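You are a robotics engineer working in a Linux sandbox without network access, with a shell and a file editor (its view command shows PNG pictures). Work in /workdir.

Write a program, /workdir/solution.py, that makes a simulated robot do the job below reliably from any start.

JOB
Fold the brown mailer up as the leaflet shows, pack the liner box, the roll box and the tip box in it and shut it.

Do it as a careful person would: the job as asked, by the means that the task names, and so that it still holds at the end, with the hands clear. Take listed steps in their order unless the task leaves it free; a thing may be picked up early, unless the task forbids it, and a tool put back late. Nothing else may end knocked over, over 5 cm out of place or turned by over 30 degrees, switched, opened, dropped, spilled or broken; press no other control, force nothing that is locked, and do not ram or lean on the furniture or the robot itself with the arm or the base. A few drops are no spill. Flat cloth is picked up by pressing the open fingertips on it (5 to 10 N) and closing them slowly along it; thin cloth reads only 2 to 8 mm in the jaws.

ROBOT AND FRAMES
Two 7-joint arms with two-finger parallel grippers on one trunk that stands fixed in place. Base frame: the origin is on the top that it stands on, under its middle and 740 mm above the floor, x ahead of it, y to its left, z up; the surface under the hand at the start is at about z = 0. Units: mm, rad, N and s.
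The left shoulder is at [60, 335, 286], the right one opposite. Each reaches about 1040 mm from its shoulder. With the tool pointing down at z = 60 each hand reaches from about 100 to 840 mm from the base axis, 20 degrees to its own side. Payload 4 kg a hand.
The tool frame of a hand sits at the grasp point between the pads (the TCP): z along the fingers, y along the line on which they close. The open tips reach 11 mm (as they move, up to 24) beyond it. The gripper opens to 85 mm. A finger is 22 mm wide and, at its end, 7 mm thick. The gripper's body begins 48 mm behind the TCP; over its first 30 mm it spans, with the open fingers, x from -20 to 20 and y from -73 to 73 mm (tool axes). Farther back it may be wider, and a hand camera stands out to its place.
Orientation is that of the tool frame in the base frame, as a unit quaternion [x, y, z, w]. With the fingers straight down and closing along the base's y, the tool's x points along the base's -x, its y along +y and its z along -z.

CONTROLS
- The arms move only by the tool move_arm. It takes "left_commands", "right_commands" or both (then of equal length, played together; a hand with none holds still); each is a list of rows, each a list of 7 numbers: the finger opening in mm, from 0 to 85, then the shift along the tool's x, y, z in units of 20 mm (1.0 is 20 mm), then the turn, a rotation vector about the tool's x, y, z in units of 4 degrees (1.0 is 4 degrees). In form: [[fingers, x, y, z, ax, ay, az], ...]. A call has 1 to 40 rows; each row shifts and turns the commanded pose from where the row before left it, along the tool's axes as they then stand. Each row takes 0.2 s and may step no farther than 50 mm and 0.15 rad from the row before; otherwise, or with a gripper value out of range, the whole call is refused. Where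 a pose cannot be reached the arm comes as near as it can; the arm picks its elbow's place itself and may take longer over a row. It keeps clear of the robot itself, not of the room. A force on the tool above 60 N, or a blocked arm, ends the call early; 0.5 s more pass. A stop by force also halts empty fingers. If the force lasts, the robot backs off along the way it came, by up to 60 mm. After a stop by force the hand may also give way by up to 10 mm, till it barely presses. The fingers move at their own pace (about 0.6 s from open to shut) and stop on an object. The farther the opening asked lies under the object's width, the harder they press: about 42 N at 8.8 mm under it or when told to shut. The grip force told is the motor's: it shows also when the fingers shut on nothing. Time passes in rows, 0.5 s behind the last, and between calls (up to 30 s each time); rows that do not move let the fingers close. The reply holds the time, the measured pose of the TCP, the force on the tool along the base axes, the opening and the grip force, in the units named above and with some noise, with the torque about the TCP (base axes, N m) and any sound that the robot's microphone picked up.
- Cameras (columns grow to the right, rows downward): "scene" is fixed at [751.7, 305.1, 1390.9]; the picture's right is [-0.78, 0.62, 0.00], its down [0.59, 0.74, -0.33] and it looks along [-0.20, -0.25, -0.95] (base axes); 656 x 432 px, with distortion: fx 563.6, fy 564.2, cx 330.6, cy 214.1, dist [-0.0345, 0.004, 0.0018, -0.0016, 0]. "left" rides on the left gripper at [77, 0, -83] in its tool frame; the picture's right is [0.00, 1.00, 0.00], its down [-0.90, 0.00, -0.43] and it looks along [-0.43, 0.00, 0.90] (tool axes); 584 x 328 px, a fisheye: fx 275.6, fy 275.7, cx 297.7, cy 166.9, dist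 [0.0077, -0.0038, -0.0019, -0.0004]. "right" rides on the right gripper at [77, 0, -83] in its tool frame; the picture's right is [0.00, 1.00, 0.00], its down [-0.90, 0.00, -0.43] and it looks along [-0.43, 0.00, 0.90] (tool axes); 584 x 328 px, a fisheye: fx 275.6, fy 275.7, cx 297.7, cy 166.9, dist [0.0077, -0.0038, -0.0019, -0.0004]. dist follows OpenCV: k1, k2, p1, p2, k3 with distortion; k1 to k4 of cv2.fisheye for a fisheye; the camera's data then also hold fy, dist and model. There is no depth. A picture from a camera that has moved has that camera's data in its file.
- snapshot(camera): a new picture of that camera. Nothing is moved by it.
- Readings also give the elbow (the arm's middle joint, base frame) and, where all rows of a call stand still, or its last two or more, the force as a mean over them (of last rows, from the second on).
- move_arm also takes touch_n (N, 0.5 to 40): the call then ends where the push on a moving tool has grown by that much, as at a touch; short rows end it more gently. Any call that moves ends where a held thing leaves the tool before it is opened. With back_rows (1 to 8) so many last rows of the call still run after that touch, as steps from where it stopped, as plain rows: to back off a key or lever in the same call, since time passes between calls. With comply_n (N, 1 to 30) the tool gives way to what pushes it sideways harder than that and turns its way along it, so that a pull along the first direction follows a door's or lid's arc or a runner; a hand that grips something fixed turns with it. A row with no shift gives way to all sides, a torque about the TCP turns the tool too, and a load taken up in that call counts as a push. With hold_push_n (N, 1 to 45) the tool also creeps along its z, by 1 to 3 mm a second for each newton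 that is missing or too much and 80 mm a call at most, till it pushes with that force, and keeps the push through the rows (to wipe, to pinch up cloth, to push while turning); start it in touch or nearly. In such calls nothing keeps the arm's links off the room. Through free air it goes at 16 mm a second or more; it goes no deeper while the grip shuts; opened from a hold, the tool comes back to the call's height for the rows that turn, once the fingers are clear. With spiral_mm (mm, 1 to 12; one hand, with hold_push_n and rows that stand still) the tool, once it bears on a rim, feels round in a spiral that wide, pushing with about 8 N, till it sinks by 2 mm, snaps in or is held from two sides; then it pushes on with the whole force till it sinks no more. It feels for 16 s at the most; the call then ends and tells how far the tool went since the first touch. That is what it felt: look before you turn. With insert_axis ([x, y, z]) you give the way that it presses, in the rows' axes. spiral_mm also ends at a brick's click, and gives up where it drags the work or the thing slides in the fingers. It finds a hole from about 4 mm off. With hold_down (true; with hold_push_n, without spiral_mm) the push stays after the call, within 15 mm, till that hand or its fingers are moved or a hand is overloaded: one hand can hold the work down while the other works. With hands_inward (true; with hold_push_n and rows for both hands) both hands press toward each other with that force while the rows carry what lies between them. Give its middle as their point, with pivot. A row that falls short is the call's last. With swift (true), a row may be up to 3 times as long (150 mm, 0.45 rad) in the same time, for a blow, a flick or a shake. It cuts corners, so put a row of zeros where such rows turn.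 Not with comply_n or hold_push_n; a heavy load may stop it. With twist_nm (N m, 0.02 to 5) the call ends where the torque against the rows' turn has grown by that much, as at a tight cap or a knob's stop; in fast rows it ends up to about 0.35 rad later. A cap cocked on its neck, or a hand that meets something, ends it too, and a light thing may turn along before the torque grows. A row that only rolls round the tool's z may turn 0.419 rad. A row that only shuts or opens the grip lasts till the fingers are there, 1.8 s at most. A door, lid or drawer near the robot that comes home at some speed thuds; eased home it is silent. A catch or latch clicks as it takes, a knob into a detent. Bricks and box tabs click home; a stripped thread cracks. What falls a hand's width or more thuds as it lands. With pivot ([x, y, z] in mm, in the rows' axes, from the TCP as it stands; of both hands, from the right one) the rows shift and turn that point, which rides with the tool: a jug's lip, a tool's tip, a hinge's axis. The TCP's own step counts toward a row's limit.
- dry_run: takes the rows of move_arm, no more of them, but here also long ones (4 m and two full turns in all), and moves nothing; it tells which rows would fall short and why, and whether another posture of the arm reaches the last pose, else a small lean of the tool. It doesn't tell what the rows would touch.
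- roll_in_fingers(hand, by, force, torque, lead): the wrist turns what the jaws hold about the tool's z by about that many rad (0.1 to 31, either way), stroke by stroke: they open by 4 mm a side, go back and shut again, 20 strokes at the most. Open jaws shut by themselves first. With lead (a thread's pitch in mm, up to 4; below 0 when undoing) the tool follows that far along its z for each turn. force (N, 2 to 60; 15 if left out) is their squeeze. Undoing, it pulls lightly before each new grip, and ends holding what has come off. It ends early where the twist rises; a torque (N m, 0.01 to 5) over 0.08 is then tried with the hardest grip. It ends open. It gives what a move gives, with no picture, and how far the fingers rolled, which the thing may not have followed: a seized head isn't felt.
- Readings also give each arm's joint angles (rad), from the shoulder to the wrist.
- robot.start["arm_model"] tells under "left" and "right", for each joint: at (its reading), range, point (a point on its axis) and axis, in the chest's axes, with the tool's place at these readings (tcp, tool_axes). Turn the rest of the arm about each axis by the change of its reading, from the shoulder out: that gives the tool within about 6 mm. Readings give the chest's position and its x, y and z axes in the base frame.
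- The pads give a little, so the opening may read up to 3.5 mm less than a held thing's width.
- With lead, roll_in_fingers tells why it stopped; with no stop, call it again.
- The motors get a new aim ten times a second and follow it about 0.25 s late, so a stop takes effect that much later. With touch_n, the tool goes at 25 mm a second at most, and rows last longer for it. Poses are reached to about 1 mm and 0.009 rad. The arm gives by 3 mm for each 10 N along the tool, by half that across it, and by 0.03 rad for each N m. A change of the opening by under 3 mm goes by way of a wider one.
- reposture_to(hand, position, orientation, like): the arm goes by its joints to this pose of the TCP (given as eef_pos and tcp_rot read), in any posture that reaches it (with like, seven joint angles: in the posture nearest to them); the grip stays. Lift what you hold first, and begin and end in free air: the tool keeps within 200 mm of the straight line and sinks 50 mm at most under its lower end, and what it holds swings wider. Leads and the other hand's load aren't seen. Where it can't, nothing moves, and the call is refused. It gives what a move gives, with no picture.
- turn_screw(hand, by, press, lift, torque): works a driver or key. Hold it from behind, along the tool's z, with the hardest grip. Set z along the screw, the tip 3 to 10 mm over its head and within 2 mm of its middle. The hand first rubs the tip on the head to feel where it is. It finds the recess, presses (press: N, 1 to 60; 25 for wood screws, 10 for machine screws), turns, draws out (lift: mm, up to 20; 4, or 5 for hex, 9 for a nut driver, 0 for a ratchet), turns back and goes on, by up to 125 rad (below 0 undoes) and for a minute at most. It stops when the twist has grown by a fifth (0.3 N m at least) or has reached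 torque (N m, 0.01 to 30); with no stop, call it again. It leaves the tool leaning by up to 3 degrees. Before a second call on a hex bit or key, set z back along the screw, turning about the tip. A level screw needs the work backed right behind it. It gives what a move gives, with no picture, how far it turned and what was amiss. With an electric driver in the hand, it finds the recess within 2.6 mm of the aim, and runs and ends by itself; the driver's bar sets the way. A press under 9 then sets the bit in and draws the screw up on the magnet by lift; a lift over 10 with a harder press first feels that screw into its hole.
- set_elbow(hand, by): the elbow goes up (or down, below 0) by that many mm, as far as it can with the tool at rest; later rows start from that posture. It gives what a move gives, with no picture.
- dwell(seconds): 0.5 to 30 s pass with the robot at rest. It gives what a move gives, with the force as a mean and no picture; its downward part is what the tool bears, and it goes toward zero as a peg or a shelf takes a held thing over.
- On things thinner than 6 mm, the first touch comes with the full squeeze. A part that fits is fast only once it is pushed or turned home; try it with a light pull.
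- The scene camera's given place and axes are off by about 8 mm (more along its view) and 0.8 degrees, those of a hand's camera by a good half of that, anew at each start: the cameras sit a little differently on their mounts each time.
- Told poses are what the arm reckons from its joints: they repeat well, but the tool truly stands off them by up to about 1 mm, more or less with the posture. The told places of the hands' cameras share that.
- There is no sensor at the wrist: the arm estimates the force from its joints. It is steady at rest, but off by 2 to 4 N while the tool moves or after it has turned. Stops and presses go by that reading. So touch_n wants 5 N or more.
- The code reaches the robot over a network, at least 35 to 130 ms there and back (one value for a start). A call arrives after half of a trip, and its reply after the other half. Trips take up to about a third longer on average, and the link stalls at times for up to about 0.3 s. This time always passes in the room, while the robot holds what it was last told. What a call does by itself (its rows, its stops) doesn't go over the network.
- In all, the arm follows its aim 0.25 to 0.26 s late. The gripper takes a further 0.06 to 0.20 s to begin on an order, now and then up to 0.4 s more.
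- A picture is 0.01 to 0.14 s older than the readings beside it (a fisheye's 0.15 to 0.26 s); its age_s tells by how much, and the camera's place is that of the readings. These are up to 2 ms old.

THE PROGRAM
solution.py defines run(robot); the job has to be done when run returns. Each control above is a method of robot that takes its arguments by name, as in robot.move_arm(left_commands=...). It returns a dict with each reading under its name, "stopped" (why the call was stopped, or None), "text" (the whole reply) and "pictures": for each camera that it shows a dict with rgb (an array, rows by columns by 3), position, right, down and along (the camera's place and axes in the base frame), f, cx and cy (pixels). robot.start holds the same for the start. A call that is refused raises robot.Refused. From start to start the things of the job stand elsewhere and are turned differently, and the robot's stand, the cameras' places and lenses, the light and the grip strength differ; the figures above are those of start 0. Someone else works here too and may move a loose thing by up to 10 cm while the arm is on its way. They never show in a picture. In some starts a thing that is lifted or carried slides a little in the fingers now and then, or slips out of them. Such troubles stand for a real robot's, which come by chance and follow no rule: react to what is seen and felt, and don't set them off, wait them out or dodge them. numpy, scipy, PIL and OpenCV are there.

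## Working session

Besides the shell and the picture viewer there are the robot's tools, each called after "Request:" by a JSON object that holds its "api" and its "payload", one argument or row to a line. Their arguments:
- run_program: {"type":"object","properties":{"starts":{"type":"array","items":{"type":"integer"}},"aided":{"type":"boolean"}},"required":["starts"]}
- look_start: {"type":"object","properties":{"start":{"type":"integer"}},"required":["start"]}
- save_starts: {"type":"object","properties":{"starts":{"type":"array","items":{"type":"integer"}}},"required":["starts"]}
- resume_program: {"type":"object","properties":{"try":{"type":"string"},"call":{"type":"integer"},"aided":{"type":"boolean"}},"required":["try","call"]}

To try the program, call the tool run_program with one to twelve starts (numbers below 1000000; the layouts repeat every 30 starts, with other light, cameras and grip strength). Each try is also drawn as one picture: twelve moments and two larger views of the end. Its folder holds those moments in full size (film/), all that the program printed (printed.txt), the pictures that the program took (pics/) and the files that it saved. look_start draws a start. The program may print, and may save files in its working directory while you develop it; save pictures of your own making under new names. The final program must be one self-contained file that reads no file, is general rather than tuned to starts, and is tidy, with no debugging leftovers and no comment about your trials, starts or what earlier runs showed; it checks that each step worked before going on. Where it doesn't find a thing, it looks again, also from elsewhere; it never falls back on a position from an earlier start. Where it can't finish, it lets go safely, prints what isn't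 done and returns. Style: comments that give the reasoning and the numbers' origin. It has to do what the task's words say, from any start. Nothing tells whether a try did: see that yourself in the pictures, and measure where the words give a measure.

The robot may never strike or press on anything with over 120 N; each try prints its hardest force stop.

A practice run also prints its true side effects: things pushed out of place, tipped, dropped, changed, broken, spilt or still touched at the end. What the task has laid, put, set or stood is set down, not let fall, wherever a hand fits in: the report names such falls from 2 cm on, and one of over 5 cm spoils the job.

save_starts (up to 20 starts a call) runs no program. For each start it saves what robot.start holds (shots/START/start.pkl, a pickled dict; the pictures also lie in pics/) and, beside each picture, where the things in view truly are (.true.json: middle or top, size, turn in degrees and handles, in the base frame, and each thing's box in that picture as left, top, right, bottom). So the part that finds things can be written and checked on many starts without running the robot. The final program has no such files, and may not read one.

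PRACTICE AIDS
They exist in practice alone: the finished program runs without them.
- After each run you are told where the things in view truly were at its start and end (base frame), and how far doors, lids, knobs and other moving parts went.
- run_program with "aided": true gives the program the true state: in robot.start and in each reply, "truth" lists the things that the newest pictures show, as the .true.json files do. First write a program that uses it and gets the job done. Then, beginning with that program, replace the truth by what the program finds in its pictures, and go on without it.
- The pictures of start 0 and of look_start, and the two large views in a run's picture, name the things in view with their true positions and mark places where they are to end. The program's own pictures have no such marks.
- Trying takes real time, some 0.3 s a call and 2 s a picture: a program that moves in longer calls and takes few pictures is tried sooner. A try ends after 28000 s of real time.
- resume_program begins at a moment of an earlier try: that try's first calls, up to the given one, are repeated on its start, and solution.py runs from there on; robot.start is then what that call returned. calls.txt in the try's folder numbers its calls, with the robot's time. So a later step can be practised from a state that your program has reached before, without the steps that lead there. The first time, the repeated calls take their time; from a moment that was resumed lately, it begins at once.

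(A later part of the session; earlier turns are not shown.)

Request:
{"api": "run_program", "payload": {
  "starts": [3,19,6,26],
  "aided": true
}}

```text
start 3: the program ran to its end; ended at 792 s after 285 calls; force stops 0; side effects: none; picture: runs/047_start3/film.png
truly, at the start (base frame, mm): brown mailer middle [354.0, -222.0, 2.0], turned 89.0 degrees; liner box middle [233.0, 77.0, 8.0], turned -12.0 degrees; brown mailer inside top [350.0, -222.0, 3.0], turned 89.0 degrees; roll box middle [379.0, 158.0, 8.0], turned -86.0 degrees; tip box middle [261.0, -588.0, 8.0], turned 21.0 degrees; brown mailer right wall top middle [356.0, -49.0, 2.0], turned to 0.0 degrees (shut 90.0, open 0.0); brown mailer right inner wall middle [356.0, -11.0, 2.0], turned to 0.0 degrees (shut 90.0, open 0.0); brown mailer right outer wall middle [355.0, -88.0, 2.0], turned to -0.0 degrees (shut 90.0, open 0.0); brown mailer left inner wall middle [352.0, -433.0, 2.0], turned to 0.0 degrees (shut 90.0, open 0.0); brown mailer right front ear middle [448.0, -102.0, 2.0], turned to -0.0 degrees (shut 90.0, open 0.0); brown mailer left wall top middle [352.0, -395.0, 2.0], turned to 0.0 degrees (shut 90.0, open 0.0); brown mailer right back ear middle [262.0, -100.0, 2.0], turned to 0.0 degrees (shut 90.0, open 0.0); brown mailer left outer wall middle [353.0, -356.0, 2.0], turned to -0.0 degrees (shut 90.0, open 0.0); brown mailer left front ear middle [446.0, -344.0, 2.0], turned to -0.0 degrees (shut 90.0, open 0.0); brown mailer left back ear middle [260.0, -342.0, 2.0], turned to 0.0 degrees (shut 90.0, open 0.0); brown mailer front wall middle [448.0, -223.0, 2.0], turned to -0.0 degrees (shut 90.0, open 0.0)
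truly, at the end (base frame, mm): brown mailer middle [325.0, 8.0, 2.0], turned -89.0 degrees; liner box middle [107.0, 148.0, 8.0], turned 60.0 degrees; brown mailer inside top [329.0, 8.0, 3.0], turned -89.0 degrees; roll box middle [177.0, 242.0, 8.0], turned -135.0 degrees; tip box middle [261.0, -588.0, 8.0], turned 21.0 degrees; brown mailer tuck flap middle [389.0, 9.0, 219.0], turned to 1.3 degrees (shut 90.0, open 0.0); brown mailer left lid wing middle [387.0, 122.0, 130.0], turned to 0.0 degrees (shut 90.0, open 0.0); brown mailer right lid wing middle [390.0, -105.0, 130.0], turned to 0.9 degrees (shut 90.0, open 0.0); brown mailer lid middle [389.0, 9.0, 130.0], turned to 2.4 degrees (shut 90.0, open 0.0); brown mailer left wall top middle [324.0, 103.0, 73.0], turned to 90.5 degrees (shut 90.0, open 0.0); brown mailer right wall top middle [326.0, -87.0, 72.0], turned to 93.2 degrees (shut 90.0, open 0.0); brown mailer left outer wall middle [324.0, 107.0, 37.0], turned to 89.6 degrees (shut 90.0, open 0.0); brown mailer left inner wall middle [324.0, 99.0, 38.0], turned to 89.0 degrees (shut 90.0, open 0.0); brown mailer right outer wall middle [326.0, -91.0, 37.0], turned to 89.6 degrees (shut 90.0, open 0.0); brown mailer left back ear middle [358.0, 104.0, 37.0], turned to 89.5 degrees (shut 90.0, open 0.0); brown mailer right inner wall middle [326.0, -83.0, 37.0], turned to 86.2 degrees (shut 90.0, open 0.0)
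truly, parts that move: brown mailer right wall top turns from 90 (shut) to 0 (open) degrees: 0 at the start, -0.3 to 94.6 on the way, 93.2 at the end; brown mailer right inner wall turns from 90 (shut) to 0 (open) degrees: 0 at the start, -0.1 to 137.2 on the way, 86.2 at the end; brown mailer right outer wall turns from 90 (shut) to 0 (open) degrees: -0 at the start, -2.6 to 90.4 on the way, 89.6 at the end; brown mailer left inner wall turns from 90 (shut) to 0 (open) degrees: 0 at the start, 0 to 138.3 on the way, 89 at the end; brown mailer right front ear turns from 90 (shut) to 0 (open) degrees: -0 at the start, -45.9 to 150.9 on the way, 89.5 at the end; brown mailer left wall top turns from 90 (shut) to 0 (open) degrees: 0 at the start, -0.1 to 94.8 on the way, 90.5 at the end; brown mailer right back ear turns from 90 (shut) to 0 (open) degrees: 0 at the start, -30.4 to 143.2 on the way, 89.5 at the end; brown mailer left outer wall turns from 90 (shut) to 0 (open) degrees: -0 at the start, -2.4 to 90.4 on the way, 89.6 at the end

start 19: the program ran to its end; ended at 677 s after 222 calls; force stops 0; side effects: parcel right side is still touched; parcel right inner is still touched; picture: runs/047_start19/film.png
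truly, at the start (base frame, mm): brown mailer middle [257.0, -190.0, 2.0], turned 72.0 degrees; liner box middle [440.0, 20.0, 8.0], turned -120.0 degrees; brown mailer inside top [253.0, -189.0, 3.0], turned 72.0 degrees; roll box middle [372.0, 153.0, 8.0], turned -29.0 degrees; tip box middle [280.0, -626.0, 8.0], turned -42.0 degrees; brown mailer right inner wall middle [321.0, 11.0, 2.0], turned to 0.0 degrees (shut 90.0, open 0.0); brown mailer right wall top middle [309.0, -25.0, 2.0], turned to 0.0 degrees (shut 90.0, open 0.0); brown mailer right front ear middle [382.0, -102.0, 2.0], turned to -0.0 degrees (shut 90.0, open 0.0); brown mailer right outer wall middle [298.0, -62.0, 2.0], turned to -0.0 degrees (shut 90.0, open 0.0); brown mailer right back ear middle [205.0, -46.0, 2.0], turned to 0.0 degrees (shut 90.0, open 0.0); brown mailer front wall middle [347.0, -218.0, 2.0], turned to 0.0 degrees (shut 90.0, open 0.0); brown mailer back wall middle [167.0, -161.0, 2.0], turned to -0.0 degrees (shut 90.0, open 0.0); brown mailer right lid wing middle [113.0, -25.0, 2.0], turned to 0.0 degrees (shut 90.0, open 0.0); brown mailer left front ear middle [309.0, -334.0, 2.0], turned to -0.0 degrees (shut 90.0, open 0.0); brown mailer lid middle [78.0, -133.0, 2.0], turned to -0.0 degrees (shut 90.0, open 0.0); brown mailer left outer wall middle [216.0, -317.0, 2.0], turned to -0.0 degrees (shut 90.0, open 0.0)
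truly, at the end (base frame, mm): brown mailer middle [496.0, -235.0, 267.0], turned 90.0 degrees; liner box middle [102.0, 156.0, 8.0], turned -135.0 degrees; roll box middle [176.0, 241.0, 8.0], turned -135.0 degrees; tip box middle [280.0, -626.0, 8.0], turned -42.0 degrees; brown mailer right inner wall middle [475.0, -143.0, 301.0], turned to 120.0 degrees (shut 90.0, open 0.0); brown mailer right outer wall middle [477.0, -137.0, 298.0], turned to 90.4 degrees (shut 90.0, open 0.0); brown mailer right front ear middle [506.0, -140.0, 315.0], turned to 89.9 degrees (shut 90.0, open 0.0); brown mailer right wall top middle [457.0, -140.0, 329.0], turned to 59.6 degrees (shut 90.0, open 0.0); brown mailer front wall middle [528.0, -235.0, 329.0], turned to 88.8 degrees (shut 90.0, open 0.0); brown mailer right lid wing middle [372.0, -122.0, 341.0], turned to 1.0 degrees (shut 90.0, open 0.0); brown mailer back wall middle [426.0, -235.0, 265.0], turned to 87.4 degrees (shut 90.0, open 0.0); brown mailer lid middle [372.0, -235.0, 341.0], turned to -1.1 degrees (shut 90.0, open 0.0); brown mailer left inner wall middle [477.0, -326.0, 297.0], turned to 85.9 degrees (shut 90.0, open 0.0); brown mailer left wall top middle [458.0, -330.0, 327.0], turned to 93.5 degrees (shut 90.0, open 0.0); brown mailer left outer wall middle [477.0, -334.0, 297.0], turned to 89.6 degrees (shut 90.0, open 0.0); brown mailer tuck flap middle [320.0, -236.0, 413.0], turned to 1.2 degrees (shut 90.0, open 0.0)
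truly, parts that move: brown mailer right inner wall turns from 90 (shut) to 0 (open) degrees: 0 at the start, 0 to 133.9 on the way, 120 at the end; brown mailer right wall top turns from 90 (shut) to 0 (open) degrees: 0 at the start, -0.3 to 63 on the way, 59.6 at the end; brown mailer right front ear turns from 90 (shut) to 0 (open) degrees: -0 at the start, -33.9 to 150.1 on the way, 89.9 at the end; brown mailer right outer wall turns from 90 (shut) to 0 (open) degrees: -0 at the start, -0.1 to 90.4 on the way, 90.4 at the end; brown mailer right back ear turns from 90 (shut) to 0 (open) degrees: 0 at the start, -33.9 to 142.7 on the way, 89.9 at the end; brown mailer front wall turns from 90 (shut) to 0 (open) degrees: 0 at the start, 0 to 148.5 on the way, 88.8 at the end; brown mailer back wall turns from 90 (shut) to 0 (open) degrees: -0 at the start, -0 to 148.5 on the way, 87.4 at the end; brown mailer right lid wing turns from 90 (shut) to 0 (open) degrees: 0 at the start, 0 to 7.8 on the way, 1 at the end

start 6: the program ran to its end; ended at 1568 s after 496 calls; force stops 0; side effects: none; picture: runs/047_start6/film.png
truly, at the start (base frame, mm): brown mailer middle [414.0, -127.0, 2.0], turned 145.0 degrees; liner box middle [183.0, 171.0, 8.0], turned 65.0 degrees; brown mailer inside top [412.0, -130.0, 3.0], turned 145.0 degrees; roll box middle [110.0, -41.0, 8.0], turned -137.0 degrees; tip box middle [682.0, -257.0, 8.0], turned 100.0 degrees; brown mailer front wall middle [469.0, -50.0, 2.0], turned to 0.0 degrees (shut 90.0, open 0.0); brown mailer lid middle [305.0, -279.0, 2.0], turned to -0.0 degrees (shut 90.0, open 0.0); brown mailer left lid wing middle [398.0, -345.0, 2.0], turned to 0.0 degrees (shut 90.0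, open 0.0); brown mailer right front ear middle [369.0, 20.0, 2.0], turned to -0.0 degrees (shut 90.0, open 0.0); brown mailer left front ear middle [567.0, -121.0, 2.0], turned to -0.0 degrees (shut 90.0, open 0.0); brown mailer back wall middle [359.0, -204.0, 2.0], turned to -0.0 degrees (shut 90.0, open 0.0); brown mailer left back ear middle [459.0, -273.0, 2.0], turned to 0.0 degrees (shut 90.0, open 0.0); brown mailer tuck flap middle [254.0, -352.0, 2.0], turned to -0.0 degrees (shut 90.0, open 0.0); brown mailer right lid wing middle [213.0, -213.0, 2.0], turned to 0.0 degrees (shut 90.0, open 0.0); brown mailer right back ear middle [261.0, -132.0, 2.0], turned to 0.0 degrees (shut 90.0, open 0.0); brown mailer left outer wall middle [523.0, -204.0, 2.0], turned to -0.0 degrees (shut 90.0, open 0.0)
truly, at the end (base frame, mm): brown mailer middle [339.0, 13.0, 2.0], turned -93.0 degrees; brown mailer left wall top middle [344.0, 108.0, 72.0], turned to 92.7 degrees (shut 90.0, open 0.0); brown mailer right wall top middle [333.0, -82.0, 72.0], turned to 91.8 degrees (shut 90.0, open 0.0); brown mailer left lid wing middle [344.0, 98.0, 45.0], turned to 94.2 degrees (shut 90.0, open 0.0); brown mailer lid middle [339.0, 13.0, 71.0], turned to 90.2 degrees (shut 90.0, open 0.0); brown mailer right lid wing middle [335.0, -73.0, 45.0], turned to 92.6 degrees (shut 90.0, open 0.0); brown mailer left outer wall middle [344.0, 111.0, 37.0], turned to 89.6 degrees (shut 90.0, open 0.0); brown mailer left inner wall middle [344.0, 104.0, 37.0], turned to 86.7 degrees (shut 90.0, open 0.0); brown mailer right outer wall middle [333.0, -85.0, 37.0], turned to 89.6 degrees (shut 90.0, open 0.0); brown mailer right inner wall middle [333.0, -78.0, 37.0], turned to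 87.7 degrees (shut 90.0, open 0.0); brown mailer tuck flap middle [282.0, 16.0, 38.0], turned to 89.4 degrees (shut 90.0, open 0.0); brown mailer front wall middle [279.0, 16.0, 37.0], turned to 88.7 degrees (shut 90.0, open 0.0); brown mailer back wall middle [397.0, 10.0, 37.0], turned to 91.1 degrees (shut 90.0, open 0.0)
truly, parts that move: brown mailer front wall turns from 90 (shut) to 0 (open) degrees: 0 at the start, 0 to 149.7 on the way, 88.7 at the end; brown mailer lid turns from 90 (shut) to 0 (open) degrees: -0 at the start, -60.8 to 90.3 on the way, 90.2 at the end; brown mailer left lid wing turns from 90 (shut) to 0 (open) degrees: 0 at the start, -0.9 to 158.3 on the way, 94.2 at the end; brown mailer right front ear turns from 90 (shut) to 0 (open) degrees: -0 at the start, -39.1 to 149.1 on the way, 89.5 at the end; brown mailer left front ear turns from 90 (shut) to 0 (open) degrees: -0 at the start, -39.1 to 152 on the way, 89.6 at the end; brown mailer back wall turns from 90 (shut) to 0 (open) degrees: -0 at the start, -0.2 to 147.4 on the way, 91.1 at the end; brown mailer left back ear turns from 90 (shut) to 0 (open) degrees: 0 at the start, -28.8 to 142.1 on the way, 89.5 at the end; brown mailer tuck flap turns from 90 (shut) to 0 (open) degrees: -0 at the start, -2.7 to 111.9 on the way, 89.4 at the end

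start 26: the program ran to its end; ended at 793 s after 282 calls; force stops 1, the hardest at 69 N; side effects: none; picture: runs/047_start26/film.png
truly, at the start (base frame, mm): brown mailer middle [481.0, -153.0, 2.0], turned 111.0 degrees; liner box middle [304.0, 103.0, 8.0], turned -91.0 degrees; brown mailer inside top [478.0, -154.0, 3.0], turned 111.0 degrees; roll box middle [516.0, 52.0, 8.0], turned -158.0 degrees; tip box middle [442.0, -582.0, 8.0], turned -135.0 degrees; brown mailer right front ear middle [525.0, -6.0, 2.0], turned to -0.0 degrees (shut 90.0, open 0.0); brown mailer right outer wall middle [433.0, -28.0, 2.0], turned to -0.0 degrees (shut 90.0, open 0.0); brown mailer left inner wall middle [557.0, -350.0, 2.0], turned to 0.0 degrees (shut 90.0, open 0.0); brown mailer right wall top middle [420.0, 9.0, 2.0], turned to 0.0 degrees (shut 90.0, open 0.0); brown mailer right inner wall middle [406.0, 44.0, 2.0], turned to 0.0 degrees (shut 90.0, open 0.0); brown mailer front wall middle [569.0, -119.0, 2.0], turned to 0.0 degrees (shut 90.0, open 0.0); brown mailer left wall top middle [543.0, -314.0, 2.0], turned to 0.0 degrees (shut 90.0, open 0.0); brown mailer left back ear middle [438.0, -299.0, 2.0], turned to 0.0 degrees (shut 90.0, open 0.0); brown mailer left outer wall middle [529.0, -278.0, 2.0], turned to -0.0 degrees (shut 90.0, open 0.0); brown mailer left lid wing middle [347.0, -326.0, 2.0], turned to 0.0 degrees (shut 90.0, open 0.0); brown mailer right back ear middle [351.0, -73.0, 2.0], turned to 0.0 degrees (shut 90.0, open 0.0)
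truly, at the end (base frame, mm): brown mailer middle [337.0, 11.0, 2.0], turned -91.0 degrees; liner box middle [101.0, 141.0, 8.0], turned -120.0 degrees; brown mailer inside top [341.0, 11.0, 3.0], turned -91.0 degrees; roll box middle [175.0, 241.0, 8.0], turned -135.0 degrees; tip box middle [442.0, -582.0, 8.0], turned -135.0 degrees; brown mailer tuck flap middle [396.0, 10.0, 219.0], turned to 1.2 degrees (shut 90.0, open 0.0); brown mailer left lid wing middle [400.0, 123.0, 130.0], turned to 0.0 degrees (shut 90.0, open 0.0); brown mailer right lid wing middle [396.0, -104.0, 130.0], turned to 0.9 degrees (shut 90.0, open 0.0); brown mailer lid middle [398.0, 10.0, 130.0], turned to 2.8 degrees (shut 90.0, open 0.0); brown mailer left wall top middle [339.0, 106.0, 73.0], turned to 90.4 degrees (shut 90.0, open 0.0); brown mailer right wall top middle [336.0, -84.0, 72.0], turned to 93.2 degrees (shut 90.0, open 0.0); brown mailer left outer wall middle [339.0, 110.0, 37.0], turned to 89.6 degrees (shut 90.0, open 0.0); brown mailer left inner wall middle [339.0, 102.0, 38.0], turned to 89.0 degrees (shut 90.0, open 0.0); brown mailer right outer wall middle [336.0, -87.0, 37.0], turned to 89.6 degrees (shut 90.0, open 0.0); brown mailer right inner wall middle [336.0, -80.0, 37.0], turned to 86.2 degrees (shut 90.0, open 0.0); brown mailer front wall middle [278.0, 12.0, 37.0], turned to 90.2 degrees (shut 90.0, open 0.0)
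truly, parts that move: brown mailer right front ear turns from 90 (shut) to 0 (open) degrees: -0 at the start, -43.1 to 149.4 on the way, 89.5 at the end; brown mailer right outer wall turns from 90 (shut) to 0 (open) degrees: -0 at the start, -0.1 to 90.4 on the way, 89.6 at the end; brown mailer left inner wall turns from 90 (shut) to 0 (open) degrees: 0 at the start, 0 to 135.9 on the way, 89 at the end; brown mailer right wall top turns from 90 (shut) to 0 (open) degrees: 0 at the start, -0.2 to 94.6 on the way, 93.2 at the end; brown mailer right inner wall turns from 90 (shut) to 0 (open) degrees: 0 at the start, 0 to 135.1 on the way, 86.2 at the end; brown mailer front wall turns from 90 (shut) to 0 (open) degrees: 0 at the start, 0 to 150.8 on the way, 90.2 at the end; brown mailer left wall top turns from 90 (shut) to 0 (open) degrees: 0 at the start, -0.4 to 94.8 on the way, 90.4 at the end; brown mailer left back ear turns from 90 (shut) to 0 (open) degrees: 0 at the start, -33 to 145.1 on the way, 89.5 at the end
```

```bash
cd /workdir && ./sm
```

```text
##### 047_start19
=== 0 turn the blank after call 0 wall 0
=== 1 raise the front wall after call 77 wall 450
=== 2 raise the back wall after call 98 wall 598
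=== 3 fold the ears in after call 120 wall 803
=== 4 roll the side walls in after call 176 wall 1207
#192 L[-91 7 30] F[0 3 0] g20 R[35 -3 6] F[5 -3 40] fold_side | M[-2 1 y0] LIW 131 LWT 33 TEXT stopped in row 4 (left hand): the held thing left the tool; the commanded pose is now the measured one
#194 L[-97 17 10] F[-3 -8 38] g10 R[34 -2 5] F[5 -4 41] !l sw-16 fold_side | M[-2 2 y-1] LIW 100 LWT 81 TEXT heard: click, click
#201 L[-95 18 8] F[2 -6 42] g10 R[88 -6 35] F[0 -1 3] g23 fold_side | M[0 4 y-1 t1] RIW 134 RWT 26 TEXT stopped in row 8 (right hand): the held thing left the tool; the commanded pose is now the measured one
#204 L[-98 29 9] F[3 -5 45] g10 R[92 18 21] F[-2 -8 28] g9 !r sw-18 fold_side | M[-3 16 y0] TEXT right hand out of reach, approached as far as the arm can: row 2 (row 2: the arm would meet the robot's body; sho
#206 L[-97 28 8] F[-4 11 48] g10 R[93 18 14] F[2 -4 4] g9 !r sw-17 fold_side | M[-3 15 y0] TEXT stopped in row 4 (left hand): the arm was blocked (arm near the other arm); the commanded pose is now the measured
Side walls: stopped in row 4 (left hand): the arm was blocked (arm near the other arm); the commanded pose is now the measured one
FIT 0.20 at [348.3 8.3] -89.8 true-est M[53 -39 y-0 t32] lid -24/4 RFE 88/89 RBE 84/89 ROW 31/90 RWT 0/58 RIW 57/122
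FIT 0.12 at [428.9 -47.4] -93.9 true-est M[6 -120 y4 t32] lid -8/4 RFE 88/89 RBE 84/89 ROW 73/90 RWT 9/58 RIW 40/122
FIT 0.10 at [348.3 -0.4] -89.8 true-est M[235 147 y180 t32] lid -24/-1 RFE 88/89 RBE 84/89 ROW 33/90 RWT 7/60 RIW 72/120
FIT 0.03 at [479. -162.9] -95.1 true-est M[70 23 y-175 t32] lid -4/-1 RFE 88/89 RBE 84/89 ROW 64/90 RWT 32/60 RIW 56/120
ABORT GiveUp('the mailer is not where it was, or not in the shape that it should have') 
##### 047_start26
=== 0 turn the blank after call 0 wall 0
=== 1 raise the front wall after call 76 wall 414
=== 2 raise the back wall after call 97 wall 559
=== 3 fold the ears in after call 119 wall 749
=== 4 roll the side walls in after call 175 wall 1161
#191 L[-94 4 31] F[2 3 0] g20 R[36 -1 5] F[8 -3 36] fold_side | M[-2 2 y-1] LIW 129 LWT 38 TEXT stopped in row 4 (left hand): the held thing left the tool; the commanded pose is now the measured one
#193 L[-98 18 9] F[-3 -8 37] g10 R[36 -1 5] F[8 -4 40] !l sw-20 fold_side | M[-3 2 y-2] LIW 91 LWT 89 TEXT heard: click, click
#201 L[-96 21 8] F[0 -3 40] g10 R[88 -1 34] F[0 -2 1] g34 fold_side | M[-1 6 y-1 t1] RIW 130 RWT 25 TEXT stopped in row 3 (right hand): the held thing left the tool; the commanded pose is now the measured one
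#203 L[-95 22 9] F[4 1 2] g10 R[96 18 9] F[-3 -4 14] g10 fold_side | M[0 8 y0] RIW 91 RWT 89 TEXT heard: click, click stopped in row 5 (right hand): the force on the tool passed its limit at 69 N (the readings 
Side walls: stopped in row 5 (right hand): the force on the tool passed its limit at 69 N (the readings are from after the stop); the commanded pose is now the measured one
Side walls: the side wall did not click
Side walls: the side wall did not click
Side walls: the side wall did not click
ABORT GiveUp('Side walls: no success in 4 tries') 
##### 047_start3
=== 0 turn the blank after call 0 wall 0
=== 1 raise the front wall after call 77 wall 420
=== 2 raise the back wall after call 98 wall 564
=== 3 fold the ears in after call 120 wall 747
=== 4 roll the side walls in after call 176 wall 1147
#192 L[-91 6 32] F[-1 3 0] g20 R[36 -3 5] F[4 -3 40] fold_side | M[-2 2 y-0] LIW 131 LWT 32 TEXT stopped in row 4 (left hand): the held thing left the tool; the commanded pose is now the measured one
#194 L[-97 17 9] F[-5 -11 44] g9 R[35 -3 5] F[4 -3 40] !l sw-24 fold_side | M[-2 2 y-0] LIW 90 LWT 90 TEXT heard: click, click
#202 L[-96 19 8] F[-4 -3 45] g10 R[88 5 33] F[-3 2 1] g20 fold_side | M[-1 4 y-0 t1] RIW 130 RWT 35 TEXT stopped in row 4 (right hand): the held thing left the tool; the commanded pose is now the measured one
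#203 L[-96 20 8] F[-3 -5 42] g10 R[90 8 30] F[-3 -1 2] g20 fold_side | M[-1 5 y-0 t1] RIW 127 RWT 42 TEXT stopped in row 2 (left hand): the held thing left the tool; the commanded pose is now the measured one
#204 L[-96 21 8] F[-4 -3 45] g9 R[94 16 22] F[-3 0 1] g9 fold_side | M[-0 6 y-0 t1] RIW 121 RWT 58 TEXT stopped in row 7 (left hand): the held thing left the tool; the commanded pose is now the measured one
#205 L[-96 21 8] F[-4 -5 44] g9 R[94 17 20] F[-3 -1 1] g9 fold_side | M[-0 6 y-0] TEXT stopped in row 1 (left hand): the held thing left the tool; the commanded pose is now the measured one
#206 L[-96 21 8] F[-4 -4 44] g9 R[94 17 19] F[-4 1 2] g9 fold_side | M[-0 6 y-0] RIW 119 RWT 60 TEXT stopped in row 1 (left hand): the held thing left the tool; the commanded pose is now the measured one
#207 L[-96 21 8] F[-3 -5 42] g9 R[94 17 19] F[-3 0 2] g9 fold_side | M[-0 6 y-0] TEXT stopped in row 1 (left hand): the held thing left the tool; the commanded pose is now the measured one
Side walls: the move was stopped again and again
#228 L[-94 -20 27] F[-2 -2 16] g10 R[96 18 9] F[-1 -4 2] g10 !r sw-13 fold_side | M[1 1 y-0] RIW 88 RWT 92 TEXT heard: click, click stopped in row 8 (right hand): the held thing left the tool; the commanded pos
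Side walls: found nothing to press on
Side walls: the side wall did not click
Side walls: the side wall did not click
ABORT GiveUp('Side walls: no success in 4 tries') 
##### 047_start6
=== 0 turn the blank after call 0 wall 0
#45 L[90 237 295] F[-1 1 -1] g59 !l sw-16 step_aside | M[-0 -1 y0] TEXT left hand out of reach, approached as far as the arm can: row 11 (row 11: the arm would meet the robot's body; short by 15.0 mm and 0.0 ra
Turning the blank: a pose was out of reach
Turning the blank: the box slipped out of the fingers
Turning the blank: the box slipped out of the fingers
Turning the blank: missed the liner box
=== 1 raise the front wall after call 187 wall 975
=== 2 raise the back wall after call 208 wall 1080
=== 3 fold the ears in after call 230 wall 1215
=== 4 roll the side walls in after call 318 wall 1731
#334 L[-92 7 31] F[1 2 0] g20 R[36 -2 5] F[5 -2 40] fold_side | M[-3 2 y-0] LIW 131 LWT 33 TEXT stopped in row 4 (left hand): the held thing left the tool; the commanded pose is now the measured one
#336 L[-98 17 9] F[-4 -6 43] g9 R[35 -2 5] F[5 -1 39] !l sw-26 fold_side | M[-3 2 y-0] LIW 91 LWT 90 TEXT heard: click, click
#344 L[-96 19 8] F[-3 -5 46] g10 R[88 3 34] F[0 3 1] g20 fold_side | M[-1 3 y-1 t1] RIW 130 RWT 34 TEXT stopped in row 4 (right hand): the held thing left the tool; the commanded pose is now the measured one
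#346 L[-95 20 8] F[-2 -4 42] g9 R[95 18 9] F[-13 -6 45] g9 fold_side | M[-0 4 y-0] RIW 96 RWT 85 TEXT right hand out of reach, approached as far as the arm can: row 3 (row 3: the arm would meet the robot's body
=== 5 pack the boxes after call 356 wall 2002
pack roll box None [0. 0.] 0 [-32.1 1.8 11.] -4.0 0
pack tip box None [0. 0.] 0 [31.2 1.5 11.] -4.0 0
pack liner box None [0. 0.] 0 [1. -7.9 27.] -94.0 0
=== 6 fold the wings after call 423 wall 2289
=== 7 fold the tuck flap after call 459 wall 2534
#466 R[32 129 169] F[0 5 7] g3 !r sw-42 q7=-3.05 fold_tuck | M[0 2 y0] TF 91 lid -36 BW 85 TEXT right hand out of reach, approached as far as the arm can: row 13 (row 13: the arm would meet the robot's body; sh
Tuck flap: a pose was out of reach
=== 8 shut the lid after call 476 wall 2678
END call 496 wall 2869 {'FW': 90, 'LFE': 90, 'RFE': 90, 'RLW': 93, 'lid': 90, 'BW': 85, 'RBE': 89, 'LBE': 90, 'RIW': 87, 'RWT': 93, 'LIW': 87, 'LWT': 94, 'TF': 90, 'LOW': 89, 'ROW': 90, 'LLW': 94}
```

```bash
cd /workdir
for s in 19; do cat runs/047_start$s/log.txt | sed -E 's/ +/ /g; s/\[ /[/g; s/ \]/]/g' | sed -n '/^#188/,/^#215/p' | cut -c1-300; done; echo; cat runs/047_start26/log.txt | sed -E 's/ +/ /g; s/\[ /[/g; s/ \]/]/g' | sed -n '/^#199/,/^#210/p' | cut -c1-260
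```

```text
#188 L[-141 -6 83] F[-4 1 2] g70 R[36 -3 5] F[7 -6 40] fold_side | M[-1 1 y0] LIW 45 
#189 L[-106 -6 87] F[-4 0 2] g70 R[36 -3 5] F[7 -6 40] fold_side | M[-1 1 y0] LIW 40 LOW 89 LBE 89 
#190 L[-88 -6 86] F[-4 2 3] g70 R[36 -3 5] F[7 -5 40] fold_side | M[-1 1 y0] LWT 9 LIW 49 LOW 90 LFE 90 
#191 L[-89 -5 34] F[-3 0 -1] g24 R[36 -3 5] F[8 -6 40] fold_side | M[-1 1 y0] LIW 133 LWT 25 
#192 L[-91 7 30] F[0 3 0] g20 R[35 -3 6] F[5 -3 40] fold_side | M[-2 1 y0] LIW 131 LWT 33 TEXT stopped in row 4 (left hand): the held thing left the tool; the commanded pose is now the measured one
#193 L[-97 14 27] F[-2 -7 23] g9 R[34 -2 5] F[5 -2 39] fold_side | M[-2 2 y-1] LIW 121 LWT 59 
#194 L[-97 17 10] F[-3 -8 38] g10 R[34 -2 5] F[5 -4 41] !l sw-16 fold_side | M[-2 2 y-1] LIW 100 LWT 81 TEXT heard: click, click
#195 R[36 -3 8] F[0 -1 1] step | M[-2 3 y-1] LIW 94 LWT 86 
#196 L[-96 17 8] F[-3 -2 49] g10 R[267 -7 29] F[1 -2 0] fold_side | M[-1 3 y-1 t1] LIW 88 LWT 93 
#197 L[-95 17 8] F[-1 -6 38] g10 R[114 -6 103] F[4 -2 0] !r sw48 fold_side | M[-1 3 y-1 t1] LIW 86 RIW 42 LWT 95 RWT 6 ROW 69 RBE 87 
#198 L[-96 18 8] F[-2 -2 48] g10 R[141 -6 83] F[2 -2 2] g70 fold_side | M[-1 3 y-1 t1] 
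#199 L[-95 18 8] F[-2 -1 46] g10 R[107 -6 87] F[4 0 1] g70 fold_side | M[0 4 y-1 t1] RIW 41 ROW 88 RBE 89 
#200 L[-95 18 8] F[0 -8 40] g10 R[89 -6 86] F[2 -1 3] g70 fold_side | M[0 4 y-1 t1] RWT 8 RIW 49 ROW 90 
#201 L[-95 18 8] F[2 -6 42] g10 R[88 -6 35] F[0 -1 3] g23 fold_side | M[0 4 y-1 t1] RIW 134 RWT 26 TEXT stopped in row 8 (right hand): the held thing left the tool; the commanded pose is now the measured one
#202 L[-95 19 8] F[-1 -1 48] g10 R[88 -6 33] F[-2 -2 1] g23 fold_side | M[0 4 y-1 t1] 
#203 L[-97 29 8] F[3 -19 42] g10 R[92 17 25] F[-4 -6 25] g9 !r sw-17 fold_side | M[-3 16 y0] RIW 120 RWT 59 
#204 L[-98 29 9] F[3 -5 45] g10 R[92 18 21] F[-2 -8 28] g9 !r sw-18 fold_side | M[-3 16 y0] TEXT right hand out of reach, approached as far as the arm can: row 2 (row 2: the arm would meet the robot's body; short by 0.0 mm and 0.0 rad)
#205 L[-98 29 8] F[1 2 43] g10 R[92 19 18] F[-3 -6 29] g9 !r sw-18 fold_side | M[-3 16 y0] RIW 118 RWT 62 
#206 L[-97 28 8] F[-4 11 48] g10 R[93 18 14] F[2 -4 4] g9 !r sw-17 fold_side | M[-3 15 y0] TEXT stopped in row 4 (left hand): the arm was blocked (arm near the other arm); the commanded pose is now the measured one
Side walls: stopped in row 4 (left hand): the arm was blocked (arm near the other arm); the commanded pose is now the measured one
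#207 L[-96 27 9] F[-1 9 46] g30 !l sw-15 recover | M[-3 15 y0] 
#208 L[-97 -7 55] F[-1 -1 -1] g30 recover | M[-3 15 y0] 
#209 R[92 19 15] F[0 -2 2] g29 !r sw-17 recover | M[-3 15 y0] RIW 116 RWT 54 
#210 R[93 -6 80] F[1 0 0] g30 recover | M[18 -3 y-4 t18] RIW 113 RWT 46 
#211 L[323 93 291] F[-1 -1 -1] g30 R[325 -97 292] F[-2 0 -1] g30 look_from | M[22 -39 y9 t32] 
#212 L[325 140 290] F[-1 -1 0] R[325 -141 290] F[-2 0 1] g9 look_from | M[42 -29 y-1 t29] RIW 122 RWT 58 
FIT 0.20 at [348.3 8.3] -89.8 true-est M[53 -39 y-0 t32] lid -24/4 RFE 88/89 RBE 84/89 ROW 31/90 RWT 0/58 RIW 57/122
FIT 0.12 at [428.9 -47.4] -93.9 true-est M[6 -120 y4 t32] lid -8/4 RFE 88/89 RBE 84/89 ROW 73/90 RWT 9/58 RIW 40/122
#217 L[326 139 290] F[0 2 -2] R[325 -140 290] F[-2 -2 -1] g9 look_from | M[6 -120 y4 t32] 
#218 L[480 139 290] F[-1 -1 -1] R[481 -140 290] F[-1 -1 2] g9 look_from | M[-5 36 y4 t32] 
#220 look_from | M[183 80 y-176 t32] RIW 120 RWT 60 lid -1 
FIT 0.10 at [348.3 -0.4] -89.8 true-est M[235 147 y180 t32] lid -24/-1 RFE 88/89 RBE 84/89 ROW 33/90 RWT 7/60 RIW 72/120
FIT 0.03 at [479. -162.9] -95.1 true-est M[70 23 y-175 t32] lid -4/-1 RFE 88/89 RBE 84/89 ROW 64/90 RWT 32/60 RIW 56/120
ABORT GiveUp('the mailer is not where it was, or not in the shape that it should have') 

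#199 L[-97 20 8] F[-1 1 44] g10 R[88 -6 85] F[3 -2 2] g70 fold_side | M[-2 5 y-1 t1] RWT 9 RIW 49 RFE 90 
#200 L[-96 21 9] F[1 -5 40] g10 R[87 -5 35] F[-2 -2 8] g22 fold_side | M[-2 5 y-1] RIW 135 RWT 24 
#201 L[-96 21 8] F[0 -3 40] g10 R[88 -1 34] F[0 -2 1] g34 fold_side | M[-1 6 y-1 t1] RIW 130 RWT 25 TEXT stopped in row 3 (right hand): the held thing left the tool; the commanded pose is now the measured one
#202 L[-96 22 9] F[2 0 41] g9 R[95 17 21] F[0 -7 12] g9 fold_side | M[-1 8 y0] RIW 121 RWT 59 
#203 L[-95 22 9] F[4 1 2] g10 R[96 18 9] F[-3 -4 14] g10 fold_side | M[0 8 y0] RIW 91 RWT 89 TEXT heard: click, click stopped in row 5 (right hand): the force on the tool passed its limit at 69 N (the readings are from after the stop); the commanded pose is no
Side walls: stopped in row 5 (right hand): the force on the tool passed its limit at 69 N (the readings are from after the stop); the commanded pose is now the measured one
#204 L[-95 22 11] F[1 1 2] g30 !l sw-18 recover | M[0 9 y0] 
#205 L[-95 -2 76] F[1 1 -2] g30 recover | M[1 10 y0] 
#206 R[96 19 11] F[1 -3 6] g30 recover | M[1 10 y0] 
#207 R[95 -5 76] F[1 -1 -1] g30 recover | M[1 10 y0] 
#208 L[330 109 289] F[0 1 -2] g30 R[321 -80 292] F[0 0 -1] g30 look_from | M[1 10 y0] 
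#209 L[325 140 289] F[1 -1 -1] R[325 -140 290] F[0 3 0] look_from | M[1 10 y0] 
FIT 0.92 at [347.2 10.5] -91.9 true-est M[-1 -0 y-0] lid 1/4 RFE 86/90 RBE 86/90 ROW 89/89 RWT 35/89 RIW 69/91
#214 L[-94 -32 85] F[0 2 1] g28 hold_wall | M[-1 -0 y-0] 
#215 L[-94 -22 48] F[-1 1 0] g10 !l sw15 q4=2.42 hold_wall | M[1 -0 y-0] 
#216 L[-94 -21 46] F[-2 0 20] g10 !l sw15 q4=2.43 hold_wall | M[2 -0 y-0] 
#217 L[-93 -21 46] F[-2 1 19] g10 R[267 -6 28] F[-2 -2 0] fold_side | M[2 -0 y-0] 
#218 L[-94 -21 45] F[-3 0 19] g10 R[113 -6 102] F[2 0 0] fold_side | M[2 -0 y-0] 
#219 L[-94 -21 45] F[-2 0 19] g10 R[141 -6 82] F[-2 0 2] g70 fold_side | M[2 -0 y-0] 
#220 L[-94 -21 45] F[-2 0 20] g10 R[106 -6 79] F[5 0 1] g79 fold_side | M[1 1 y-0] 
#221 L[-94 -21 45] F[-2 0 19] g10 R[89 -5 85] F[1 -1 -1] g70 fold_side | M[1 1 y-0] 
#222 L[-94 -21 45] F[-3 0 19] g10 R[90 -6 33] F[1 -2 2] g23 fold_side | M[1 1 y-0] RWT 87 
#223 L[-93 -21 44] F[-3 -1 21] g10 R[96 15 27] F[5 -11 23] g10 !r sw-12 fold_side | M[1 1 y-0] RIW 94 
#224 L[-94 -21 43] F[-2 1 16] g10 R[96 19 9] F[7 -5 44] g10 !r sw-14 fold_side | M[0 1 y-0] RIW 89 RWT 91 
#225 L[-94 -21 42] F[-2 -1 20] g10 R[96 19 9] F[7 -9 49] g10 !r sw-13 fold_side | M[0 1 y-0] RIW 86 RWT 94 
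#226 L[-94 -21 41] F[-3 -1 20] g10 R[96 19 9] F[6 -7 39] g10 !r sw-14 fold_side | M[0 1 y1] 
Side walls: the side wall did not click
#227 L[-94 -22 35] F[1 2 0] g30 !l sw16 q4=2.43 recover | M[-1 1 y-0] LWT 92 
#228 L[-94 -49 100] F[1 1 -2] g30 recover | M[-3 2 y1] 
#229 R[91 20 9] F[2 -2 39] g30 !r sw-13 recover | M[-3 2 y1] 
#230 R[95 -5 60] F[1 0 -1] g30 recover | M[-1 -4 y-0] 
#231 L[293 106 291] F[1 2 -2] g30 R[331 -84 291] F[-2 -1 -1] g30 look_from | M[-1 -4 y-0] 
#232 L[326 140 289] F[0 0 -1] R[325 -140 290] F[-2 0 0] look_from | M[-1 -4 y-0] 
FIT 0.91 at [343.4 10.9] -91.6 true-est M[-1 -0 y-0] lid 0/4 RFE 86/90 RBE 86/90 ROW 89/89 RWT 35/94 RIW 69/86
#237 L[-95 -32 85] F[0 1 -1] g28 hold_wall | M[-1 -0 y-0] 
#238 L[-94 -21 48] F[0 1 -1] g10 !l sw15 q4=2.43 hold_wall | M[1 -0 y1] LIW 88 
#239 L[-94 -21 47] F[-1 -2 20] g10 !l sw15 q4=2.44 hold_wall | M[1 -0 y1] 
#240 L[-94 -21 47] F[-1 -1 20] g10 R[267 -6 28] F[0 0 1] fold_side | M[1 -0 y1] 
#241 L[-94 -21 47] F[-1 -1 20] g10 R[113 -6 102] F[3 -1 0] fold_side | M[1 -0 y1] 
#242 L[-94 -21 47] F[0 -1 20] g10 R[142 -6 82] F[-1 0 1] g70 fold_side | M[1 1 y1] 
#243 L[-94 -21 47] F[0 -1 19] g10 R[106 -6 79] F[2 0 0] g79 !r sw44 q4=2.42 fold_side | M[1 1 y1] 
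#244 L[-94 -21 46] F[0 -1 19] g10 R[88 -6 85] F[3 0 2] g70 fold_side | M[1 1 y1] 
#245 L[-94 -21 46] F[-1 -1 20] g10 R[89 -5 33] F[1 -1 2] g23 fold_side | M[1 1 y1] RWT 92 
#246 L[-94 -21 46] F[-1 -1 20] g10 R[96 18 22] F[3 -7 12] g10 !r sw-13 fold_side | M[1 1 y1] RIW 89 
#247 L[-94 -21 47] F[-1 0 19] g10 R[96 20 9] F[7 -6 44] g10 !r sw-15 fold_side | M[1 1 y1] 
#248 L[-94 -21 47] F[-1 -1 20] g10 R[96 20 9] F[8 -6 49] g10 !r sw-14 fold_side | M[1 1 y1] RIW 86 RWT 94 
#249 L[-94 -21 47] F[-1 -1 20] g10 R[96 20 9] F[7 -5 39] g10 !r sw-14 fold_side | M[1 1 y1] 
Side walls: the side wall did not click
#250 L[-95 -22 40] F[1 1 0] g30 !l sw16 q4=2.44 recover | M[1 1 y1] 
#251 L[-95 -49 105] F[-1 2 -2] g30 recover | M[1 1 y1] 
#252 R[94 19 10] F[6 -5 36] g30 !r sw-14 recover | M[-0 1 y1] 
#253 R[96 -5 61] F[-1 -2 -1] g30 recover | M[-1 -3 y1] 
#254 L[290 107 291] F[1 0 -2] g30 R[328 -84 292] F[0 0 0] g30 look_from | M[-1 -3 y1] 
#255 L[325 140 289] F[0 1 -1] R[325 -140 290] F[-1 0 0] look_from | M[-1 -3 y1] 
FIT 0.91 at [340.9 10.7] -91.5 true-est M[-1 -1 y0] lid -0/4 RFE 85/90 RBE 86/90 ROW 89/89 RWT 35/94 RIW 69/86
#260 L[-95 -32 84] F[0 1 0] g28 hold_wall | M[-1 -1 y0] 
#261 L[-95 -21 48] F[1 -1 1] g10 !l sw16 q4=2.43 hold_wall | M[1 0 y0] 
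#262 L[-94 -21 47] F[0 -2 19] g10 !l sw16 q4=2.44 hold_wall | M[1 0 y0] 
#263 L[-94 -21 47] F[0 -2 19] g10 R[267 -6 29] F[1 -3 0] fold_side | M[1 0 y0] 
#264 L[-94 -21 47] F[0 -2 21] g10 R[113 -6 102] F[2 0 0] fold_side | M[1 0 y0] 
#265 L[-94 -21 47] F[0 -2 21] g10 R[141 -5 82] F[0 0 2] g70 fold_side | M[1 0 y0] 
#266 L[-94 -21 47] F[0 -2 21] g10 R[106 -5 80] F[0 1 0] g80 !r sw44 q4=2.42 fold_side | M[1 0 y0] 
#267 L[-94 -21 47] F[0 -1 21] g10 R[88 -6 85] F[1 0 0] g70 fold_side | M[1 0 y0] 
#268 L[-94 -21 46] F[0 -2 20] g10 R[90 -5 33] F[2 0 2] g23 fold_side | M[1 0 y0] RWT 92 
#269 L[-94 -21 46] F[0 -2 19] g10 R[96 18 22] F[4 -6 13] g10 !r sw-13 fold_side | M[1 0 y0] RIW 88 
#270 L[-94 -21 46] F[-1 0 20] g10 R[96 19 9] F[9 -5 43] g10 !r sw-14 fold_side | M[1 0 y0] 
#271 L[-94 -21 46] F[-1 -1 20] g10 R[96 19 9] F[10 -7 50] g10 !r sw-14 fold_side | M[1 0 y0] RIW 86 RWT 94 
#272 L[-94 -21 46] F[-1 -1 21] g10 R[96 19 9] F[8 -9 38] g10 !r sw-14 fold_side | M[1 1 y0] 
Side walls: the side wall did not click
#273 L[-94 -23 39] F[0 1 0] g30 !l sw16 q4=2.44 recover | M[1 1 y0] LWT 90 
#274 L[-95 -49 104] F[1 2 -2] g30 recover | M[1 0 y0] 
#275 R[94 19 10] F[6 -5 34] g30 !r sw-14 recover | M[1 1 y0] 
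#276 R[95 -5 62] F[0 0 -2] g30 recover | M[-0 -4 y0] 
#277 L[286 106 291] F[1 0 -1] g30 R[324 -85 291] F[1 0 1] g30 look_from | M[-0 -4 y0] lid 3 
#278 L[326 140 289] F[0 1 -1] R[324 -141 289] F[-1 1 1] look_from | M[-0 -4 y0] 
FIT 0.90 at [337.8 9.9] -90.9 true-est M[-1 -1 y-0] lid -0/3 RFE 85/90 RBE 86/90 ROW 89/89 RWT 35/94 RIW 71/86
ABORT GiveUp('Side walls: no success in 4 tries') 
```

```bash
cd /workdir && cat runs/047_start6/log.txt | sed -E 's/ +/ /g; s/\[ /[/g; s/ \]/]/g' | sed -n '1,/=== 1/p' | grep -v -E "look_from \| M\[[-0-9 yt]*\] *$" | cut -c1-200 | head -90
```

```text
=== 0 turn the blank after call 0 wall 0
#1 L[541 51 306] F[-5 1 -5] R[356 -291 317] F[3 -2 0] unwind | 
#2 L[541 52 306] F[-5 2 -5] R[356 -291 317] F[3 -2 0] look_from | 
#3 L[325 141 290] F[-5 1 -4] R[325 -139 290] F[3 -2 -2] look_from | 
#8 L[325 139 290] F[-1 1 0] R[325 -140 290] F[0 0 -1] look_from | 
#9 L[480 140 290] F[-1 1 0] R[481 -140 290] F[-1 -1 0] look_from | 
#14 L[480 140 290] F[-6 0 -4] R[479 -140 290] F[4 -2 0] look_from | 
#15 L[260 139 290] F[-5 2 -5] R[259 -140 289] F[3 -2 0] look_from | 
FIT 0.99 at [413.1 -128.2] 144.5 true-est M[-0 -2 y0] 
FIT 0.97 at [412.9 -128.] 144.5 true-est M[-0 -1 y0] 
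#28 R[400 -401 330] F[4 -2 -1] step_aside | M[-0 -1 y0] 
#29 R[146 -650 330] F[2 -3 -1] step_aside | M[-0 -1 y0] 
#32 L[108 -43 115] F[-5 0 -4] g71 hover_over | M[-0 -1 y0] 
hover_over roll box ('left', np.float64(42.893637475392275)) [108.9 -41.6] 43 err [-1.1 -0.6] -0
#34 L[108 -42 28] F[-5 0 -3] g71 pick | M[-0 -1 y0] 
#35 L[108 -41 9] F[1 1 0] g71 pick | M[-0 -1 y0] 
#36 L[108 -42 4] F[1 0 0] g44 pick | M[-0 -1 y0] 
#37 L[109 -41 34] F[1 0 -3] g44 pick | M[-0 -1 y0] 
#38 L[89 -124 41] F[1 1 -2] g44 put_on_table | M[-0 -1 y0] 
#39 L[90 -124 17] F[0 -1 -1] g44 set_down | M[-0 -1 y0] 
#40 L[90 -124 4] F[-1 1 -2] g44 set_down | M[-0 -1 y0] 
#41 L[90 -124 7] F[-1 0 0] g59 set_down | M[-0 -1 y0] 
#42 L[90 -124 121] F[-1 0 0] g59 put_on_table | M[-0 -1 y0] 
park roll box None [90. -125.] 105 err [0. 0.] 0
#43 L[90 -124 295] F[0 1 0] g59 step_aside | M[-0 -1 y0] 
#45 L[90 237 295] F[-1 1 -1] g59 !l sw-16 step_aside | M[-0 -1 y0] TEXT left hand out of reach, approached as far as the arm can: row 11 (row 11: the arm would meet the robot's body; short by 15.0 mm 
Turning the blank: a pose was out of reach
#46 L[90 236 301] F[-1 -1 -2] g78 !l sw-16 recover | M[-0 -1 y0] 
FIT 0.98 at [413.3 -128.4] 144.5 true-est M[0 -2 y1] 
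#54 L[400 402 330] F[-2 1 0] step_aside | M[0 -2 y1] 
#55 L[146 650 330] F[-1 1 -1] step_aside | M[0 -2 y1] 
#58 R[182 171 115] F[3 -1 0] g66 hover_over | M[0 -2 y1] 
hover_over liner box ('right', np.float64(64.52841058703754)) [182. 170.3] 65 err [-1. -0.7] -0
#60 R[182 170 31] F[1 -1 0] g66 pick | M[0 -2 y1] 
#61 R[182 170 13] F[-1 0 1] g66 pick | M[0 -2 y1] 
#62 R[182 170 8] F[-1 0 1] g40 pick | M[0 -2 y1] 
#63 R[181 170 38] F[1 -1 -1] g40 pick | M[0 -2 y1] 
#64 R[146 204 40] F[4 -1 1] g34 put_on_table | M[0 -2 y1] 
Turning the blank: the box slipped out of the fingers
#65 R[145 205 43] F[4 0 1] g54 recover | M[0 -2 y1] 
#66 R[145 204 114] F[1 -1 0] g54 recover | M[0 -2 y1] 
FIT 0.98 at [413.5 -128.7] 144.5 true-est M[1 -2 y1] 
#91 L[400 402 330] F[-2 1 0] !l sw68 step_aside | M[1 -2 y1] 
#92 L[146 650 330] F[-2 0 -1] !l sw69 step_aside | M[1 -2 y1] 
#94 R[166 207 115] F[2 -1 -1] g66 hover_over | M[1 -2 y1] 
hover_over liner box ('right', np.float64(44.76683557899358)) [166. 204.8] 45 err [-2. -1.2] -0
#96 R[166 205 31] F[1 -2 0] g66 pick | M[1 -2 y1] 
#97 R[165 204 13] F[0 0 1] g66 pick | M[1 -2 y1] 
#98 R[166 204 8] F[1 0 0] g40 pick | M[1 -2 y1] 
#99 R[166 204 38] F[2 1 0] g34 pick | M[1 -2 y1] 
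Turning the blank: the box slipped out of the fingers
#100 R[166 205 41] F[2 1 0] g54 recover | M[1 -2 y1] 
#101 R[166 204 110] F[1 2 0] g54 recover | M[1 -2 y1] 
FIT 0.98 at [413.4 -128.6] 144.5 true-est M[0 -2 y1] 
#126 L[400 402 330] F[-2 1 0] !l sw68 step_aside | M[0 -2 y1] 
#127 L[146 650 330] F[-2 0 -1] !l sw70 step_aside | M[0 -2 y1] 
#129 R[167 206 116] F[1 1 0] g66 hover_over | M[0 -2 y1] 
hover_over liner box ('right', np.float64(45.29901522119727)) [166.3 204.8] 45 err [-1.7 -1.2] 0
#131 R[167 204 31] F[0 0 0] g66 pick | M[0 -2 y1] 
#132 R[166 205 13] F[1 0 1] g66 pick | M[0 -2 y1] 
#133 R[167 205 7] F[1 0 0] g34 pick | M[0 -2 y1] 
Turning the blank: missed the liner box
#134 R[167 205 10] F[1 0 0] g54 recover | M[0 -2 y1] 
#135 R[167 205 81] F[0 0 0] g54 recover | M[0 -2 y1] 
FIT 0.98 at [413.4 -128.6] 144.5 true-est M[0 -2 y1] 
#143 L[400 402 330] F[-2 1 -1] step_aside | M[0 -2 y1] 
#144 L[146 649 330] F[-1 2 0] step_aside | M[0 -2 y1] 
#147 R[231 242 115] F[0 -1 0] g66 hover_over | M[0 -2 y1] 
hover_over liner box ('right', np.float64(45.85361954301174)) [230.8 240.3] 46 err [-1.2 -0.7] -0
#149 R[231 241 31] F[0 0 1] g66 pick | M[0 -2 y1] 
#150 R[231 241 13] F[-1 -1 0] g66 pick | M[0 -2 y1] 
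#151 R[231 241 8] F[-1 -2 0] g40 pick | M[0 -2 y1] 
#152 R[231 241 38] F[0 0 -2] g40 pick | M[0 -2 y1] 
#153 R[156 216 42] F[1 0 -2] g40 put_on_table | M[0 -2 y1] 
#154 R[155 215 22] F[1 0 0] g40 set_down | M[0 -2 y1] 
#155 R[155 216 8] F[-1 0 1] g40 set_down | M[0 -2 y1] 
#156 R[155 216 10] F[-1 1 0] g54 set_down | M[0 -2 y1] 
#157 R[156 215 126] F[-2 0 0] g54 put_on_table | M[0 -2 y1] 
park liner box None [155. 215.] 45 err [-1. -2.] 0
FIT 0.98 at [413.5 -128.5] 144.5 true-est M[0 -2 y1] 
#166 L[220 -156 9] F[-1 1 0] R[451 -321 10] F[-4 2 1] slide_blank | M[0 -2 y1] 
#167 L[235 -166 0] F[-3 3 4] R[436 -310 0] F[-5 0 3] slide_blank | M[0 -2 y1] 
#168 L[268 -88 0] F[-4 5 5] R[516 -76 0] F[-6 0 4] slide_blank | M[120 -140 y37] 
#169 L[259 -90 40] F[-2 0 -1] R[525 -76 40] F[-6 2 1] slide_blank | M[-14 -3 y-2] 
FIT 0.94 at [397.4 55.] -179.2 true-est M[-1 -1 y0] 
#178 L[541 -77 10] F[3 2 4] R[256 -81 10] F[-3 1 -1] slide_blank | M[-1 -1 y0] 
#179 L[523 -78 0] F[4 1 7] R[274 -81 0] F[-6 1 4] slide_blank | M[-1 -1 y0] 
#180 L[470 124 -2] F[-1 1 0] R[469 -125 0] F[-6 -3 8] slide_blank | M[65 42 y87] 
#181 L[470 134 40] F[-1 1 -1] R[469 -134 40] F[-4 1 -1] slide_blank | M[-14 -3 y-2] 
FIT 0.96 at [331.8 12.8] -92.0 true-est M[-1 0 y0] 
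```

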